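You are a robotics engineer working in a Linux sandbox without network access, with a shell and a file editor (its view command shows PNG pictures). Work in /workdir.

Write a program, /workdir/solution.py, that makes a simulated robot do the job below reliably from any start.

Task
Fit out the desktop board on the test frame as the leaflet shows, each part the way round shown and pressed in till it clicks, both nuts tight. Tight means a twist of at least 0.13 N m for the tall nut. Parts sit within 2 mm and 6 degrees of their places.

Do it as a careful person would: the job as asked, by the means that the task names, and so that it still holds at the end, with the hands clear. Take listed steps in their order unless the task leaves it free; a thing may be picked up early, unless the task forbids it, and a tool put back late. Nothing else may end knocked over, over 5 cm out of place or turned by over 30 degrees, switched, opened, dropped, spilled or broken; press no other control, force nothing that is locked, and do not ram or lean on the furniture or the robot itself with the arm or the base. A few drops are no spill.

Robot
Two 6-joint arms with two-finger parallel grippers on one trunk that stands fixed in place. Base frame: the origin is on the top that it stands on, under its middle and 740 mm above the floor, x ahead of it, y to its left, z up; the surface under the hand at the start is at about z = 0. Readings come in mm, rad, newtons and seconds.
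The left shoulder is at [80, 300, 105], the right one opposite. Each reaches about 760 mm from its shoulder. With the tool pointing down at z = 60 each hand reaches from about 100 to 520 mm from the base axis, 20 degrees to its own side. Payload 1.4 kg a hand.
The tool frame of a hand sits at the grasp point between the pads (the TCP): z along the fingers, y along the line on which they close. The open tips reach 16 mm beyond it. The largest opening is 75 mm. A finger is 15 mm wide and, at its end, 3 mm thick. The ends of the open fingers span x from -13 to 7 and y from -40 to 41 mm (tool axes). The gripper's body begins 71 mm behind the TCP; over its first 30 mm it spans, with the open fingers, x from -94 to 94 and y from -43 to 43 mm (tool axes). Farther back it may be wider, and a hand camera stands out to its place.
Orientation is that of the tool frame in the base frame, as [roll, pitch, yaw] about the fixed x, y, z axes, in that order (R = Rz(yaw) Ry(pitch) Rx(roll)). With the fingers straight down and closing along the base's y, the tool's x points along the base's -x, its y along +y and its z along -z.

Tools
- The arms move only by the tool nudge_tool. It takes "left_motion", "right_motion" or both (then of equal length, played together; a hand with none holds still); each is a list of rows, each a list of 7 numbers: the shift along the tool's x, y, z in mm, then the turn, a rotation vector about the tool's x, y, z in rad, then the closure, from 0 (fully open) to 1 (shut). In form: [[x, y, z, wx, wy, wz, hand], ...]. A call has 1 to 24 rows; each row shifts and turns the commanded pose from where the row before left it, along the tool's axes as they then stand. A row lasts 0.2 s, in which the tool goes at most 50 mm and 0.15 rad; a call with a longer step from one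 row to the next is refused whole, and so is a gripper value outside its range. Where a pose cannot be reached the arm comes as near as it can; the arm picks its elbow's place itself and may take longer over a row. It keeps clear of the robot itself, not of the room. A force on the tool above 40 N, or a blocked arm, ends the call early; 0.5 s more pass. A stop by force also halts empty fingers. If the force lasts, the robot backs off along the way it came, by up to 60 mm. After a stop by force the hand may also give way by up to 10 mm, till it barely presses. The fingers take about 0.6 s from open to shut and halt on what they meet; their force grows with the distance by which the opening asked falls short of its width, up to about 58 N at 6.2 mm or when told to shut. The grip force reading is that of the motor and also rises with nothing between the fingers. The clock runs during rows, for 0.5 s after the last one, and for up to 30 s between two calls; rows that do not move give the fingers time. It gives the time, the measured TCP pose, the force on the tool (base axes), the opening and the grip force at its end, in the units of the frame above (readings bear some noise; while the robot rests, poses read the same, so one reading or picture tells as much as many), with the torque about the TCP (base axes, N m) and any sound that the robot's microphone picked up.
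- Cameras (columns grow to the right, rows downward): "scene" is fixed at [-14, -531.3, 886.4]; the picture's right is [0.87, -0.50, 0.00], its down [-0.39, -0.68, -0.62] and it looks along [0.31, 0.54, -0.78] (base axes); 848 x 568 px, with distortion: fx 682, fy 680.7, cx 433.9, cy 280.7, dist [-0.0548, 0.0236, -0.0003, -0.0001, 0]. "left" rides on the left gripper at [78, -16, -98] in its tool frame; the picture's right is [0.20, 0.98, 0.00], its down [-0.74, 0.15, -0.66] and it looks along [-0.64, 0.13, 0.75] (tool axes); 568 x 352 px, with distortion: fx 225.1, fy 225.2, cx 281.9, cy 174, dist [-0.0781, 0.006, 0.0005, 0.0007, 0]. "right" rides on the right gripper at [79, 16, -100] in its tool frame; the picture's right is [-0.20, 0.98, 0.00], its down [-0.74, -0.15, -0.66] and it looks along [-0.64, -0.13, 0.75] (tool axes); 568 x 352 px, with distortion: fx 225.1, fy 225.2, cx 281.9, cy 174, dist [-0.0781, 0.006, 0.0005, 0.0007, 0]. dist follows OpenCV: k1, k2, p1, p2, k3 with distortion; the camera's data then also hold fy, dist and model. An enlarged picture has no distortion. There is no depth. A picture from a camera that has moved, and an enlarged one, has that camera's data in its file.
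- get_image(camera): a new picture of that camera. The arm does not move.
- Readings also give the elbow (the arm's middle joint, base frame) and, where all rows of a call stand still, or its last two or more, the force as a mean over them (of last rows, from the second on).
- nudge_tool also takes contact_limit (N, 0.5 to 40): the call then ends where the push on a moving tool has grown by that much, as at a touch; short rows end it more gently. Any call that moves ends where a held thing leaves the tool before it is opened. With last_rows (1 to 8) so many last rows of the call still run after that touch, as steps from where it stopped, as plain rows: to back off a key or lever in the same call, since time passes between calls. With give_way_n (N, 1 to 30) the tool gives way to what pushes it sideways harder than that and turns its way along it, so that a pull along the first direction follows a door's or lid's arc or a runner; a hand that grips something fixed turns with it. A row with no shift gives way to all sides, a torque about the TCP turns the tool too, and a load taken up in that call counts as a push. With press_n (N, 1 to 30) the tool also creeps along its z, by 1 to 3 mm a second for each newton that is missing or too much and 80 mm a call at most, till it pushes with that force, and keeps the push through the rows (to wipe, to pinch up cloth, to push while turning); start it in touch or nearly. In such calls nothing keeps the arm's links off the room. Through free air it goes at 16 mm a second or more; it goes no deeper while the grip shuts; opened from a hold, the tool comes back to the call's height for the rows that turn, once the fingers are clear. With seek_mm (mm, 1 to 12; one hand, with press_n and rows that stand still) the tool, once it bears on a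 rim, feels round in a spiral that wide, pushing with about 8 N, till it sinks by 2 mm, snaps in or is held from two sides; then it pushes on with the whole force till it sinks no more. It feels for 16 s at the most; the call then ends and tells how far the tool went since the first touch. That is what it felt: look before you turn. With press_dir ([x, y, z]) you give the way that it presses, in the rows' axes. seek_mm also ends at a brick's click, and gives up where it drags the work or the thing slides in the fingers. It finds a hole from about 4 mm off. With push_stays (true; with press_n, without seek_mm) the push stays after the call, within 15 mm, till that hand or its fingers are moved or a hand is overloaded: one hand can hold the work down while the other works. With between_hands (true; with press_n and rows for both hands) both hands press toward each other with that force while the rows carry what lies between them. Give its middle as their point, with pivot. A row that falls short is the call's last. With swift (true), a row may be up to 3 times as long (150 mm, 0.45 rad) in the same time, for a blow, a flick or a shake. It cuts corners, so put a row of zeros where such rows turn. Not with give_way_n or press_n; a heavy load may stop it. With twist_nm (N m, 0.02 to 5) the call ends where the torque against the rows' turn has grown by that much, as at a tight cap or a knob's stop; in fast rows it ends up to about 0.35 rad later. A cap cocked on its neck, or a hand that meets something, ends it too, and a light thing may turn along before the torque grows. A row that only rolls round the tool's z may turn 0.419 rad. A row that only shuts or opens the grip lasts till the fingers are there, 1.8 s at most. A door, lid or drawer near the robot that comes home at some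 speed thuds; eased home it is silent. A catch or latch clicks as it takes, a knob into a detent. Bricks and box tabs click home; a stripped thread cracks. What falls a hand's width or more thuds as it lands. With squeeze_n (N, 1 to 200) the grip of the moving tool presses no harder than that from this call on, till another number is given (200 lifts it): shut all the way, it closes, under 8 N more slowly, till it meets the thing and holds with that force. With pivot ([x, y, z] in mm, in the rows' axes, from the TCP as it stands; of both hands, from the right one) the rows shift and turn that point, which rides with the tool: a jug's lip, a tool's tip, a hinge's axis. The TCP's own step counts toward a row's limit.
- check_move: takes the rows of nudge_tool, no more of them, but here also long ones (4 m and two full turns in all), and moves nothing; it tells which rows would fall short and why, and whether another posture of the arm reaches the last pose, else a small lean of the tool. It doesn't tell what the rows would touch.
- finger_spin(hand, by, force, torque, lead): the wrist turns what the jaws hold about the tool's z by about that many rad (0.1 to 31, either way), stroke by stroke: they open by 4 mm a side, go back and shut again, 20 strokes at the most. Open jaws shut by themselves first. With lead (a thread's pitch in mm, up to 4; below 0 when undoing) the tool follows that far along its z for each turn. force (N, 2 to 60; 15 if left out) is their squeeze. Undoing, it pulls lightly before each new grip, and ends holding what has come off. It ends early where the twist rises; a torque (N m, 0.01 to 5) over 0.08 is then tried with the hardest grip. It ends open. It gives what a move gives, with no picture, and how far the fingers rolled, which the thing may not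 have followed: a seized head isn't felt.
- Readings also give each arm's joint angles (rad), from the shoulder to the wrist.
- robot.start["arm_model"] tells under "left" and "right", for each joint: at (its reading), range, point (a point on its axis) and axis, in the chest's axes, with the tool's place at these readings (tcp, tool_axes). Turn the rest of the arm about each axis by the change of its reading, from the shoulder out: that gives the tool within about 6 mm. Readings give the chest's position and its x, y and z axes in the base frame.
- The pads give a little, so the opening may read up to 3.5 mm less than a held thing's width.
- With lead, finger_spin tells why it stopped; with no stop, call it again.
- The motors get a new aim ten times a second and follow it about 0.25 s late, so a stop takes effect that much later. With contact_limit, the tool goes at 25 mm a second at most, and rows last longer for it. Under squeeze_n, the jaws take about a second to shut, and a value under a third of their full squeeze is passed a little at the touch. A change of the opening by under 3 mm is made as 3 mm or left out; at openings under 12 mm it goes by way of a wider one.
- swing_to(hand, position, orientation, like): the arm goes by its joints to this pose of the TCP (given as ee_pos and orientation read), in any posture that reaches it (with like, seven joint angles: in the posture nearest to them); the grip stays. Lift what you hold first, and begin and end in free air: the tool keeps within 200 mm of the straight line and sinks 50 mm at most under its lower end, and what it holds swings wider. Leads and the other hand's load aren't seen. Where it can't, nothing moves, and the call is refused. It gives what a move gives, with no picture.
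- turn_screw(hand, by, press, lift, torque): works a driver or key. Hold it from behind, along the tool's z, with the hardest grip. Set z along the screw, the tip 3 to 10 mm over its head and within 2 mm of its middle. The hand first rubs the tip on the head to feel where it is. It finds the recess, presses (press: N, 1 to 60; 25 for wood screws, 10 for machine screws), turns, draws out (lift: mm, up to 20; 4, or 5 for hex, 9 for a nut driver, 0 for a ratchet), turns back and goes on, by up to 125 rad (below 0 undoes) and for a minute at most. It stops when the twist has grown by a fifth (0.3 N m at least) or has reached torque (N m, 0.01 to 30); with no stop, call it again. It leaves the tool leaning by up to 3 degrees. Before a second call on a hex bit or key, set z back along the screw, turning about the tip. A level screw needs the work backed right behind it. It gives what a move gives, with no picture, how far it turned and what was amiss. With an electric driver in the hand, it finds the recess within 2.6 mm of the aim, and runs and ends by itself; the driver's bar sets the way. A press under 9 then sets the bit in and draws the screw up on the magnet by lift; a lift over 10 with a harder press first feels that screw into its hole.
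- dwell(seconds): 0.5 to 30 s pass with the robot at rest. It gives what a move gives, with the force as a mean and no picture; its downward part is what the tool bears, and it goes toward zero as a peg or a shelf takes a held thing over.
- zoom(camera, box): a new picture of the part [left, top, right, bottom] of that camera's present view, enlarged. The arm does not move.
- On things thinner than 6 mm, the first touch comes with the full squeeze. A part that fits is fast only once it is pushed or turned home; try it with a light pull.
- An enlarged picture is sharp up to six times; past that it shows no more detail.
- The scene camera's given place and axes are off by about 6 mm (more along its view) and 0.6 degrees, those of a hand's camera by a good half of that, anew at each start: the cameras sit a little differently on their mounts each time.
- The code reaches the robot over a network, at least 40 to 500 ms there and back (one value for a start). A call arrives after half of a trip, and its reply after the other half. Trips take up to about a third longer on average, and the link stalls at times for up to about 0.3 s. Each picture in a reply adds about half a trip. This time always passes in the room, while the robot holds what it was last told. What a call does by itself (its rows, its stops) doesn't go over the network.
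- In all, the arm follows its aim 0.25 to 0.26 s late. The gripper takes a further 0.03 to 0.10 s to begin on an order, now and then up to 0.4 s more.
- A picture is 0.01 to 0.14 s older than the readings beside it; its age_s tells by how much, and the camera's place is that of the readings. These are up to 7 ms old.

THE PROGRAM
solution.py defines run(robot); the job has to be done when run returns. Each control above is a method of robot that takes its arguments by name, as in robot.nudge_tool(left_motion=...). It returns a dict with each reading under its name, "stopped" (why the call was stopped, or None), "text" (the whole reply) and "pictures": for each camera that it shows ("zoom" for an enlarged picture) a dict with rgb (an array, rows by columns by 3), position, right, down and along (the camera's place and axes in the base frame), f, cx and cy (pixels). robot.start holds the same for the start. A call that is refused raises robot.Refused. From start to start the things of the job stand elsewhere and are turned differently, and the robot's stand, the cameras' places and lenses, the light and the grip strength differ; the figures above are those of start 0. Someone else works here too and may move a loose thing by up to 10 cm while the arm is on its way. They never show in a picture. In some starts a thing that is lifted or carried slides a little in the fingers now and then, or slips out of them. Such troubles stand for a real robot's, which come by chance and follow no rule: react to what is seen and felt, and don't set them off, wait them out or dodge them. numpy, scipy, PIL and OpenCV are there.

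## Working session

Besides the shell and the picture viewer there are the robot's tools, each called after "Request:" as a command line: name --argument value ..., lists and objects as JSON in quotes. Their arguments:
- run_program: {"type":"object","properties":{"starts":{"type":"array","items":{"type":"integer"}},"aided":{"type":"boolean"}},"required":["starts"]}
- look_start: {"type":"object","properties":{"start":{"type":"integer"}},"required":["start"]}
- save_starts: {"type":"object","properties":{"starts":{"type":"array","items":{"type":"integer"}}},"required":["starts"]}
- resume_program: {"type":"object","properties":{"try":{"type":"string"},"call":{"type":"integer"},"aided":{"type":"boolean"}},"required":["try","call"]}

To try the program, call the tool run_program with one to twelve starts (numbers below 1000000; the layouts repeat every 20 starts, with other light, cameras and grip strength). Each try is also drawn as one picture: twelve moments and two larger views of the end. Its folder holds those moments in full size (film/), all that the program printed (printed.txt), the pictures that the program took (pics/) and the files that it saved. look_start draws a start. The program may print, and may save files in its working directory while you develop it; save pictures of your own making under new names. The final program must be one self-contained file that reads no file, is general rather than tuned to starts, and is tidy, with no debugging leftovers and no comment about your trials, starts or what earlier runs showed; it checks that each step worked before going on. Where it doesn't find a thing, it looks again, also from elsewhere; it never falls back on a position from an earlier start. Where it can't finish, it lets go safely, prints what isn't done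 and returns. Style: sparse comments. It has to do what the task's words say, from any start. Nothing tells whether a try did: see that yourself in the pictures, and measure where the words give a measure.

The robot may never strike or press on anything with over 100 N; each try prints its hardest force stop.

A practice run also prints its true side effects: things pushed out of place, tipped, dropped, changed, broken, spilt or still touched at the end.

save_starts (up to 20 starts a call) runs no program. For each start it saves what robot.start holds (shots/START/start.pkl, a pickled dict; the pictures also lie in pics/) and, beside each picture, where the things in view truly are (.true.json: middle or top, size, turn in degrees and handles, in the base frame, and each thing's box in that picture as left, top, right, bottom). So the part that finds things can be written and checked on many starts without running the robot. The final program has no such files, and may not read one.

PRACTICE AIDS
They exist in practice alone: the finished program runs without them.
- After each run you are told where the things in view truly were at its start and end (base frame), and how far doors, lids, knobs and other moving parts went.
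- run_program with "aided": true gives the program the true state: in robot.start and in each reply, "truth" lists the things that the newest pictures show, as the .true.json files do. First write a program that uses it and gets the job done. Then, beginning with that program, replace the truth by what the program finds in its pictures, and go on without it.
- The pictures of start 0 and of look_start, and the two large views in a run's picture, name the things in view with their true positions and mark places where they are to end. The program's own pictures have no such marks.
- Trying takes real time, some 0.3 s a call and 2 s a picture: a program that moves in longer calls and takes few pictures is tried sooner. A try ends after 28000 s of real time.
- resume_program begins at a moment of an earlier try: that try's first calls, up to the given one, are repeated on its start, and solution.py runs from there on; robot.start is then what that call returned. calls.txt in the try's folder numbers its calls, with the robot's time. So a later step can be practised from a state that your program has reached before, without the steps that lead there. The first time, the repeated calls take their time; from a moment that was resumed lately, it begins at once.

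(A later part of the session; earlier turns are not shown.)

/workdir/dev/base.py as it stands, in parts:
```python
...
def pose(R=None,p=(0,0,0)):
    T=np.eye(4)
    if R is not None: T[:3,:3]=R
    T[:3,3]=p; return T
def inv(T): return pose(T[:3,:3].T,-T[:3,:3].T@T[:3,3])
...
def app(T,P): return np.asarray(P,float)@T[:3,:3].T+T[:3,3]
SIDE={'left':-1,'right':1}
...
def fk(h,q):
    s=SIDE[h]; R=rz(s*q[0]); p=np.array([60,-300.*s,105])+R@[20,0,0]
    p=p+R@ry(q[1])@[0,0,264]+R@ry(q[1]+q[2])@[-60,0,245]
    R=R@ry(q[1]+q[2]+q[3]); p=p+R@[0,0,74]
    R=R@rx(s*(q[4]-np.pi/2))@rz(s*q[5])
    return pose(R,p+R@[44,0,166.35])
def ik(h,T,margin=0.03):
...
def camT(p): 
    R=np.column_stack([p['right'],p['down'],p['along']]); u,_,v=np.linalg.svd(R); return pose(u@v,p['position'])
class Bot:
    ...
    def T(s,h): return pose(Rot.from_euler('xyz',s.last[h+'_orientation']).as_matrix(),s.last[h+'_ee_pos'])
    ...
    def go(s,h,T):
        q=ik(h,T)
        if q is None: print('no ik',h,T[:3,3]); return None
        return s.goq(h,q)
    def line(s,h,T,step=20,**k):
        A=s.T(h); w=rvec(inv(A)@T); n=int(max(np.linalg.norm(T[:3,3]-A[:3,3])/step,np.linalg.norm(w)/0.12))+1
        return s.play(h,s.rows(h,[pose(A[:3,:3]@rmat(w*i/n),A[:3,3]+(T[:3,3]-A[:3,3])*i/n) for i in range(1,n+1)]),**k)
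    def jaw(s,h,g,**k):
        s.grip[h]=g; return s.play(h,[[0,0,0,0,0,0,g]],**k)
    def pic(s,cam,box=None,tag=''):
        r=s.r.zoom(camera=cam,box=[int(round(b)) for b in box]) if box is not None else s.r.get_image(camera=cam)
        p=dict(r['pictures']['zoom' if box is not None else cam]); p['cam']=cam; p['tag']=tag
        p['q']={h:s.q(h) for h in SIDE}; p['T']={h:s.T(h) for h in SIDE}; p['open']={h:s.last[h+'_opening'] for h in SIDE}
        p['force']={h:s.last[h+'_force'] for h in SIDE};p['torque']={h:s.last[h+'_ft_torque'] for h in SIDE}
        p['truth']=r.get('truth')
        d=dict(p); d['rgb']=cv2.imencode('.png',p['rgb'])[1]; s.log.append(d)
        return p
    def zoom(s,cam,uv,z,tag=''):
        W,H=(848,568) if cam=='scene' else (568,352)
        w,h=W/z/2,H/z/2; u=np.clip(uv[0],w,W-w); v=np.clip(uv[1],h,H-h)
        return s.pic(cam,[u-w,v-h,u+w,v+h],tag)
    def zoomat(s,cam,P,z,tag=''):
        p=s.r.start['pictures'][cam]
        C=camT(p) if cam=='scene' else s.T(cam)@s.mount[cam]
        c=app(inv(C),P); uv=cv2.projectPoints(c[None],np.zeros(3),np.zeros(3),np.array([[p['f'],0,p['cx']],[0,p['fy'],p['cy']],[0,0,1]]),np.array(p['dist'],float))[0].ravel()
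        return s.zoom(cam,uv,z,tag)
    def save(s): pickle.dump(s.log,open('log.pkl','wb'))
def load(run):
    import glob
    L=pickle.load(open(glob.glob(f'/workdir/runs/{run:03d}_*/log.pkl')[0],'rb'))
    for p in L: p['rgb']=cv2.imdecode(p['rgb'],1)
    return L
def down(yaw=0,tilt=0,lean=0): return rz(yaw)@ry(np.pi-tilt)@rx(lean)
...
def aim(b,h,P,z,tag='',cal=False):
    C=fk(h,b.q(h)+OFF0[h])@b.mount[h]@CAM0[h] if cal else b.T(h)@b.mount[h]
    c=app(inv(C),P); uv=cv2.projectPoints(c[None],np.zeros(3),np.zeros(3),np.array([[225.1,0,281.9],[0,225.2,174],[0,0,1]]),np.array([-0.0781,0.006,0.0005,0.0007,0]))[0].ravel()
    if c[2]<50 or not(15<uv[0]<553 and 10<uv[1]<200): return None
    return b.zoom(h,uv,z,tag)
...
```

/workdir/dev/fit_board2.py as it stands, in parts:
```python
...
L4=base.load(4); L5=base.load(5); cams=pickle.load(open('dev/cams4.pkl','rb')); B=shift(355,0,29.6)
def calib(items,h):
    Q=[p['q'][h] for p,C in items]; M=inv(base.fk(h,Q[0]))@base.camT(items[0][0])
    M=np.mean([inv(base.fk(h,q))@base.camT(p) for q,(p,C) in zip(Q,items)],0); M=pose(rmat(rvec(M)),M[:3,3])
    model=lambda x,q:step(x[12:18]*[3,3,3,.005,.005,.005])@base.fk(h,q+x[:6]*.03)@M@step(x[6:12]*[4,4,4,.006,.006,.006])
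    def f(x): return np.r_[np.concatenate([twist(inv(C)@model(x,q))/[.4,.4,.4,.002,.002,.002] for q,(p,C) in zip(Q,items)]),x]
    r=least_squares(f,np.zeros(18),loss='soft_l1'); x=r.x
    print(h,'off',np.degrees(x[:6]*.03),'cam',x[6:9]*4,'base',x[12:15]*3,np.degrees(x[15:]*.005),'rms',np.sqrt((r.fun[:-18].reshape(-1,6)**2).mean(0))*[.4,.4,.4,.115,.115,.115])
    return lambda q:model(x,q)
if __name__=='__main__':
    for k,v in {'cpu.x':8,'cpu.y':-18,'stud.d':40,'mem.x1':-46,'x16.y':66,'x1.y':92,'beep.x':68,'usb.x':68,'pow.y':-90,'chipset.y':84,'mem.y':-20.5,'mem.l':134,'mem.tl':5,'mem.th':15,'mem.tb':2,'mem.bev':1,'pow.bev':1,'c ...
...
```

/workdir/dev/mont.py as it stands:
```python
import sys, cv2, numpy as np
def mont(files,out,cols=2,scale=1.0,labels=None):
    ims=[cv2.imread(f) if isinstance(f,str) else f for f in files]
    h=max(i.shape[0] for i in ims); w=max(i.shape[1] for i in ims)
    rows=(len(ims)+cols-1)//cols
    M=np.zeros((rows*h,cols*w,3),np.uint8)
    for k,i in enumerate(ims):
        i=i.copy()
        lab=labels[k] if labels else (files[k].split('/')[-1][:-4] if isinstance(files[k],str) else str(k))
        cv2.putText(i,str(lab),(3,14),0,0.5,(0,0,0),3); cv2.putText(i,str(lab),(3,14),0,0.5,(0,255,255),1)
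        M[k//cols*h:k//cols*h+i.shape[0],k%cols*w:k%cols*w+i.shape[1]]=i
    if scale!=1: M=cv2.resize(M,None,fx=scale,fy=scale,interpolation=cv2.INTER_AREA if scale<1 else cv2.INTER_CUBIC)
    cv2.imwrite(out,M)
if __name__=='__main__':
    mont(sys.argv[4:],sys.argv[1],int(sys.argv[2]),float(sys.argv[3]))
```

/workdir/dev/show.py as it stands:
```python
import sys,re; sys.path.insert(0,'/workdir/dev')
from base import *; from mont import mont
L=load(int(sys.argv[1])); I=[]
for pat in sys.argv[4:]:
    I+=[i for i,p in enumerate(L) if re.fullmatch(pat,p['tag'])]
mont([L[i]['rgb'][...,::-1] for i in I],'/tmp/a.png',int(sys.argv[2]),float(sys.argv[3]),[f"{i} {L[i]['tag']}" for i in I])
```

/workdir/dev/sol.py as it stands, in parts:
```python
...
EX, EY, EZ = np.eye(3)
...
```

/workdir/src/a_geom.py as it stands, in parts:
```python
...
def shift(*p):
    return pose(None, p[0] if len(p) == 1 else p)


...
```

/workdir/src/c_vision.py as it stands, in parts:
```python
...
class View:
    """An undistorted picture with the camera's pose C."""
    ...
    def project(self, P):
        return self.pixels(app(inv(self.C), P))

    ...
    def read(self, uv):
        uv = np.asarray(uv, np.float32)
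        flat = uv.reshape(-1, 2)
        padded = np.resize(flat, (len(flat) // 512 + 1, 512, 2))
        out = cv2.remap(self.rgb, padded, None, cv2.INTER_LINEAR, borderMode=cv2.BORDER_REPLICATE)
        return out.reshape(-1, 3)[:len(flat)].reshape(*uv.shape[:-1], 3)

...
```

```bash
cd /workdir
cat > solution.py <<'EOF'
import sys,time; sys.path.insert(0,'/workdir/dev')
from base import *
def run(robot):
    b=Bot(robot)
    for h in SIDE: b.line(h,pose(down(0,0.3),[380,-300*SIDE[h],190]))
    for h,o in (('left','right'),('right','left')):
        s=SIDE[h]
        for g in (0,1):
            b.jaw(h,g); b.pic(h,tag=f'own{h}{g}'); b.zoom(h,(284,160),3,f'own{h}{g}z')
        for g in (0.75,.5,.25):
            b.jaw(h,g); b.zoom(h,(284,190),2,f'own{h}{g}z')
        b.jaw(h,0)
        b.go(o,pose(down(-s*np.pi/2,0.9),[230,s*190,190]))
        for k,yaw in enumerate((0,.8,np.pi/2,2.6)):
            b.go(h,pose(down(s*yaw,0),[250,-s*70,130]))
            for g in ((0,1) if k in (0,2) else (0,)):
                b.jaw(h,g); P=b.T(h)[:3,3]
                b.pic(o,tag=f'{h}{k}.{g}'); aim(b,o,app(b.T(h),[-15,0,-35]),3,f'{h}{k}.{g}z',True)
                b.zoomat('scene',app(b.T(h),[-15,0,-60]),4,f'{h}{k}.{g}s')
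            b.jaw(h,0)
        for a in SIDE: b.go(a,pose(down(0,0.3),[330,-300*SIDE[a],190]))
    b.save()
EOF
python3 - <<'EOF'
import sys; sys.path.insert(0,'/workdir/dev')
from base import *
s=-1
print(ik('right',pose(down(-s*np.pi/2,0.9),[230,s*190,190])))
for y in (0,.8,np.pi/2,2.6): print(ik('left',pose(down(s*y,0),[250,-s*70,130])))
for x,y in ((230,190),(230,120),(300,120),(300,150),(330,100)): print(x,y,ik('right',pose(down(np.pi/2,0.9),[x,-y,190])))
EOF
```

```text
[ 0.04 -0.39  1.99  1.49  0.67 -1.5 ]
[0.78 0.21 1.57 1.36 1.57 0.78]
[0.87 0.27 1.5  1.37 1.57 0.07]
[ 0.96  0.23  1.54  1.36  1.57 -0.61]
[ 1.03  0.09  1.72  1.34  1.57 -1.57]
230 190 [ 0.04 -0.39  1.99  1.49  0.67 -1.5 ]
230 120 [ 0.43 -0.45  2.06  1.05  0.78 -0.94]
300 120 [ 0.31 -0.17  1.86  1.09  0.73 -1.09]
300 150 [ 0.19 -0.16  1.84  1.23  0.69 -1.27]
330 100 [ 0.35 -0.05  1.75  1.04  0.74 -1.05]
```

Request:
run_program --starts '[0]'

```text
start 0: the program ran to its end; ended at 107 s after 98 calls; force stops 0; side effects: none; picture: runs/006_start0/film.png
truly, at the start (base frame, mm): desktop processor middle [260.0, 175.0, 18.0], turned -90.0 degrees; finned cooler middle [437.0, 224.0, 25.0], turned -105.0 degrees; tall nut middle [234.0, 278.0, 15.0], turned 146.0 degrees; tall nut middle [206.0, 213.0, 14.0], turned 144.0 degrees; cooler fan middle [417.0, 329.0, 16.0], turned 103.0 degrees; red memory stick middle [370.0, 250.0, 24.0], turned -90.0 degrees; red memory stick middle [320.0, 250.0, 24.0], turned -90.0 degrees; graphics card middle [298.0, -214.0, 18.0], turned -90.0 degrees; red test card middle [413.0, -250.0, 36.0], turned -90.0 degrees; power module middle [439.0, -353.0, 14.0], turned -85.0 degrees; beeper middle [387.0, -282.0, 14.0],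 turned -78.0 degrees; yellow boot stick middle [285.0, -315.0, 32.0], turned -90.0 degrees; rumpled work t-shirt middle [592.0, -207.0, 44.0], its own corners (two of the hem, then the upper outer ends) [[498.0, -215.0, 3.0], [602.0, -189.0, 2.0], [511.0, -336.0, 12.0], [523.0, -148.0, 1.0]], the middle of its top edge [702.0, -239.0, 5.0], 12% lying open; desktop leaflet middle [625.0, 147.0, 133.0], turned -89.0 degrees; folded work t-shirt middle [394.0, -589.0, 29.0], turned -89.0 degrees; folded work t-shirt middle [411.0, -584.0, 9.0], turned -91.0 degrees
truly, at the end (base frame, mm): desktop processor middle [260.0, 175.0, 18.0], turned -90.0 degrees; finned cooler middle [437.0, 224.0, 25.0], turned -105.0 degrees; tall nut middle [234.0, 278.0, 15.0], turned 146.0 degrees; tall nut middle [206.0, 213.0, 14.0], turned 144.0 degrees; cooler fan middle [417.0, 329.0, 16.0], turned 103.0 degrees; red memory stick middle [370.0, 250.0, 24.0], turned -90.0 degrees; red memory stick middle [320.0, 250.0, 24.0], turned -90.0 degrees; graphics card middle [298.0, -214.0, 18.0], turned -90.0 degrees; red test card middle [413.0, -250.0, 36.0], turned -90.0 degrees; power module middle [439.0, -353.0, 14.0], turned -85.0 degrees; beeper middle [387.0, -282.0, 14.0], turned -78.0 degrees; yellow boot stick middle [285.0, -315.0, 32.0], turned -90.0 degrees; rumpled work t-shirt middle [592.0, -207.0, 44.0], its own corners (two of the hem, then the upper outer ends) [[498.0, -215.0, 3.0], [602.0, -189.0, 2.0], [511.0, -336.0, 12.0], [523.0, -148.0, 1.0]], the middle of its top edge [702.0, -239.0, 5.0], 12% lying open; folded work t-shirt middle [394.0, -589.0, 29.0], turned -89.0 degrees; folded work t-shirt middle [411.0, -584.0, 9.0], turned -91.0 degrees; test frame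 middle [355.0, 0.0, 29.0], turned -90.0 degrees
```

```bash
cd /workdir; rm -f /tmp/a.png; python3 dev/show.py 6 3 1 'left[023]\.0z' 'left[02]\.1z' 'right[02]\.0z' 'ownleft1z' 'ownright1'
```

```text
(no output)
```

View /tmp/a.png

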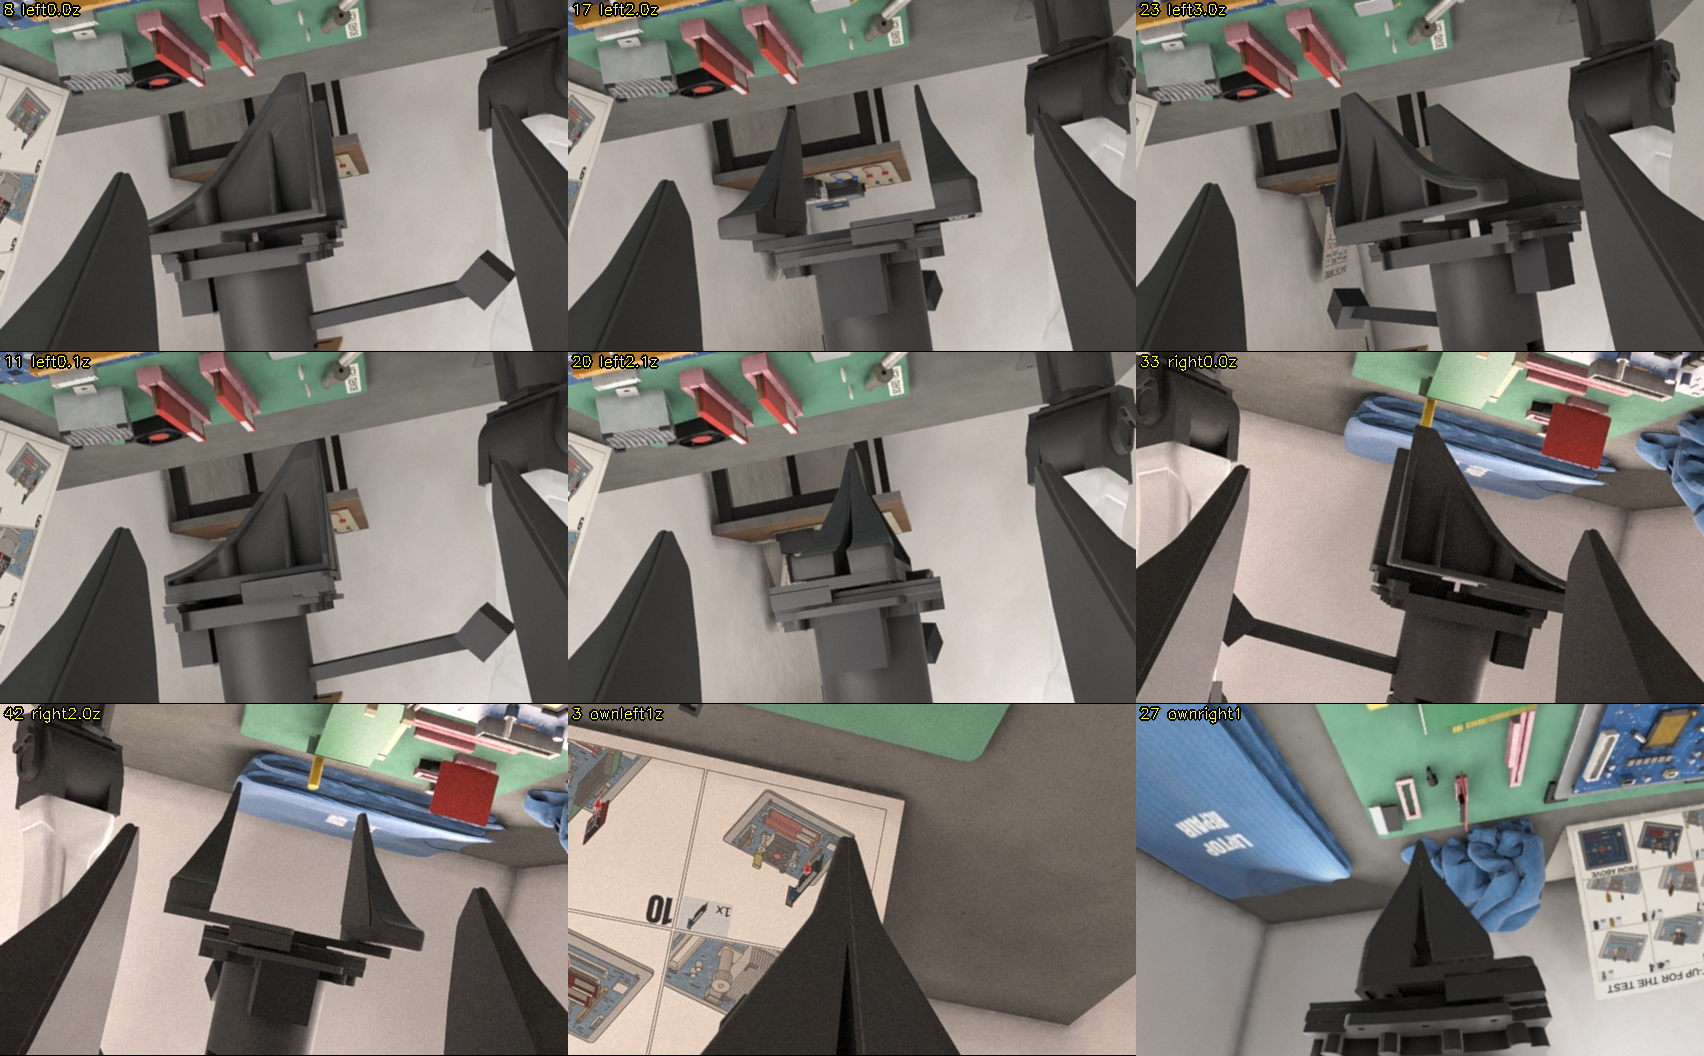

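```bash
cd /workdir; rm -f /tmp/a.png; cat > dev/grip0.py <<'EOF'
import sys; sys.path.insert(0,'/workdir/dev')
import base,pickle
from cad import *
from fit_board2 import calib,L4,L5
from mont import mont
cams=pickle.load(open('dev/cams5.pkl','rb'))
K={h:calib([(L4[k[1]],c[0]) for k,c in cams.items() if k[0]==4 and L4[k[1]]['cam']==h]+[([p for p in L5 if p['tag']==k[1]][0],c[0]) for k,c in cams.items() if k[0]==5 and k[1].startswith(h)],h) for h in base.SIDE}
L6=base.load(6)
MOUNT={h:inv(base.fk(h,p['q'][h]))@base.camT(p)@shift(c) for h,p,c in (('left',L6[0],[.52,.87,-11.05]),('right',L6[25],[-1.91,4.18,1.02]))}
def rect(v,T,o,a,b,ra,rb,s,gain=1):
    u,w=np.meshgrid(np.arange(ra[0],ra[1],1/s),np.arange(rb[0],rb[1],1/s))
    im=v.read(v.project(app(T,np.array(o)+u[...,None]*a+w[...,None]*b))); im=np.ascontiguousarray((np.clip(im[...,::-1]**gain,0,1)*255).astype(np.uint8))
    for i in range(int(np.ceil(ra[0]/10))*10,ra[1],10):
        cv2.putText(im,str(i),(int((i-ra[0])*s)-8,10),0,.35,(0,255,255))
        for j in range(int(np.ceil(rb[0]/10))*10,rb[1],10): cv2.circle(im,(int((i-ra[0])*s),int((j-rb[0])*s)),1,(0,0,255),-1); cv2.putText(im,str(j),(0,int((j-rb[0])*s)+4),0,.35,(0,255,255))
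    return im
if __name__=='__main__':
    out=[]
    for i,o,a,ra in ((8,[0,-38,0],EX,(-115,35)),(17,[0,0,0],EY,(-75,75)),(11,[0,0,0],EX,(-100,105))):
        p=L6[i]; v=View(p,K['right'](p['q']['right'])); T=K['left'](p['q']['left'])@inv(MOUNT['left']); print(app(inv(T),v.C[:3,3]))
        out.append(rect(v,T,o,a,EZ,ra,(-130,25),4 if i!=11 else 3,.55))
    mont(out,'/tmp/a.png',3)
EOF
python3 dev/grip0.py
```

```text
left off [ 0.    0.25  0.5   1.45 -0.22  3.07] cam [  0.52   0.87 -11.05] base [ 8.08  5.56 -3.59] [ 0.61 -0.44 -0.12] rms [0.44 0.45 0.61 0.08 0.21 0.11]
right off [-0.27 -0.4   0.06  1.27 -0.35 -0.35] cam [-1.91  4.18  1.02] base [ 3.94 -1.26 -5.02] [-0.55  0.12  0.1 ] rms [0.29 0.44 0.43 0.13 0.15 0.09]
[  53.25 -389.62  -76.62]
[-391.82  -52.13  -83.08]
[  54.52 -389.55  -78.54]
```

View /tmp/a.png

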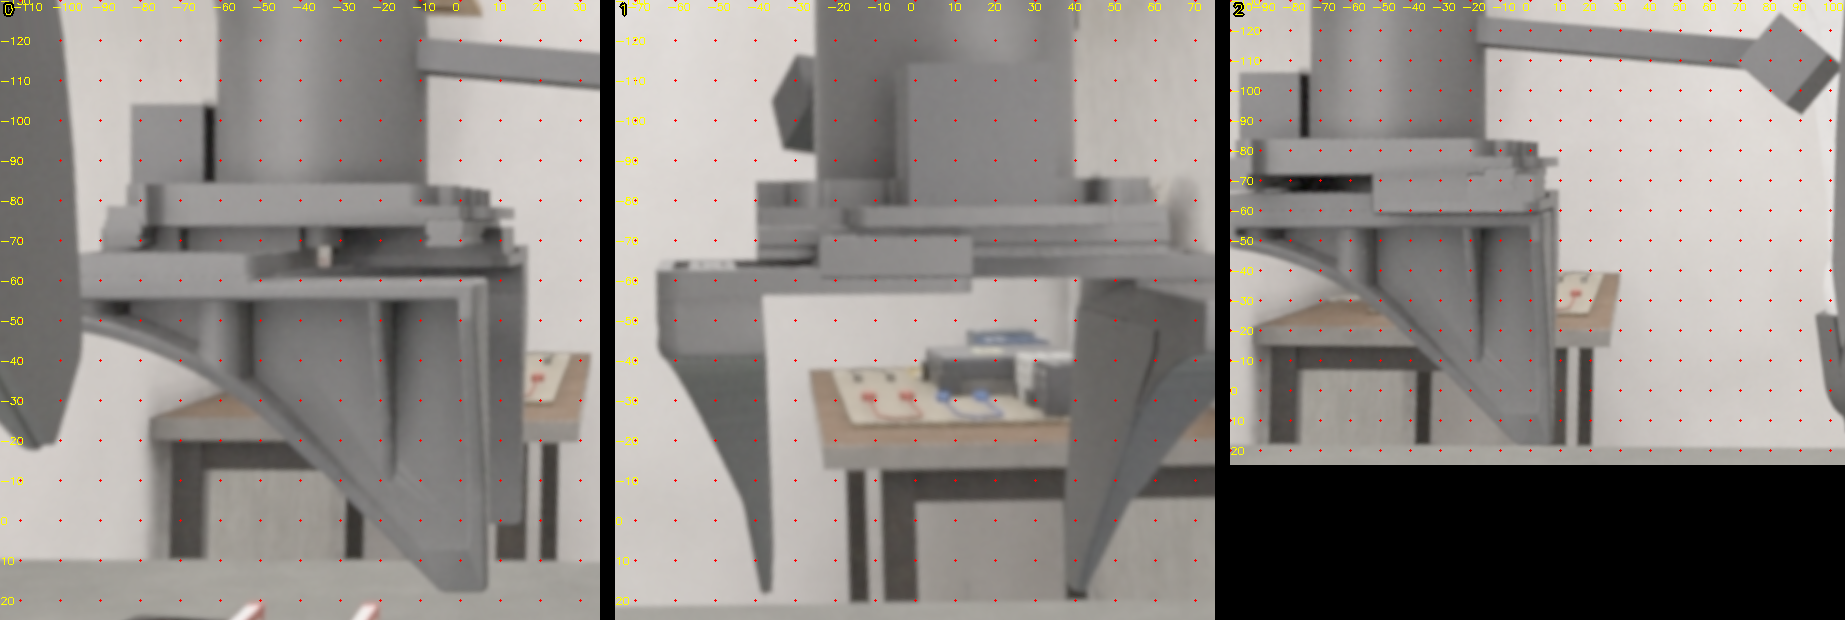

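```bash
cd /workdir; ls -la . src dev; wc -l src/* dev/*.py
```

```text
.:
total 40
drwxr-xr-x  8 agent agent 4096 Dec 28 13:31 .
drwxr-xr-x 22 root  root  4096 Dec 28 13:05 ..
drwxr-xr-x  3 agent agent 4096 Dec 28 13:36 dev
drwxr-xr-x  2 agent agent 4096 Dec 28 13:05 pics
drwxr-xr-x  7 agent agent 4096 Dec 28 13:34 runs
drwxr-xr-x 22 agent agent 4096 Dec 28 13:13 shots
-rw-r--r--  1 agent agent 1011 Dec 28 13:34 solution.py
drwxr-xr-x  2 agent agent 4096 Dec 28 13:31 src
drwxr-xr-x  3 agent agent 4096 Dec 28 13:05 start0

dev:
total 20676
drwxr-xr-x 3 agent agent     4096 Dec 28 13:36 .
drwxr-xr-x 8 agent agent     4096 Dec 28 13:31 ..
-rw-r--r-- 1 agent agent 21041672 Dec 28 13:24 V4.pkl
drwxr-xr-x 2 agent agent     4096 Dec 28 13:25 __pycache__
-rw-r--r-- 1 agent agent     7041 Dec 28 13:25 base.py
-rw-r--r-- 1 agent agent      329 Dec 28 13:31 build.py
-rw-r--r-- 1 agent agent     6207 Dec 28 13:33 cad.py
-rw-r--r-- 1 agent agent     1564 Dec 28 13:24 cal0.py
-rw-r--r-- 1 agent agent     9362 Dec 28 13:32 cams4.pkl
-rw-r--r-- 1 agent agent    12838 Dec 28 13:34 cams5.pkl
-rw-r--r-- 1 agent agent      669 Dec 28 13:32 fit_board.py
-rw-r--r-- 1 agent agent     2829 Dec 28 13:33 fit_board2.py
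-rw-r--r-- 1 agent agent     1526 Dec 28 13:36 grip0.py
-rw-r--r-- 1 agent agent     1060 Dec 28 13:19 k0.py
-rw-r--r-- 1 agent agent      863 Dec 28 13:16 mont.py
-rw-r--r-- 1 agent agent      911 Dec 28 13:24 o1.py
-rw-r--r-- 1 agent agent     3287 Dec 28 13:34 params.json
-rw-r--r-- 1 agent agent      870 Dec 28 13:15 rect.py
-rw-r--r-- 1 agent agent     2367 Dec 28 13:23 sfm.py
-rw-r--r-- 1 agent agent     2664 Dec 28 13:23 sfm2.py
-rw-r--r-- 1 agent agent      336 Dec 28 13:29 show.py
-rw-r--r-- 1 agent agent    15793 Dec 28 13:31 sol.py

src:
total 28
drwxr-xr-x 2 agent agent 4096 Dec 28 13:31 .
drwxr-xr-x 8 agent agent 4096 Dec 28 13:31 ..
-rw-r--r-- 1 agent agent 6188 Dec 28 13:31 a_geom.py
-rw-r--r-- 1 agent agent 9605 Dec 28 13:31 c_vision.py
  183 src/a_geom.py
  178 src/c_vision.py
  128 dev/base.py
    6 dev/build.py
   92 dev/cad.py
   25 dev/cal0.py
   14 dev/fit_board.py
   38 dev/fit_board2.py
   22 dev/grip0.py
   23 dev/k0.py
   15 dev/mont.py
   18 dev/o1.py
   18 dev/rect.py
   41 dev/sfm.py
   43 dev/sfm2.py
    6 dev/show.py
  361 dev/sol.py
 1211 total
```

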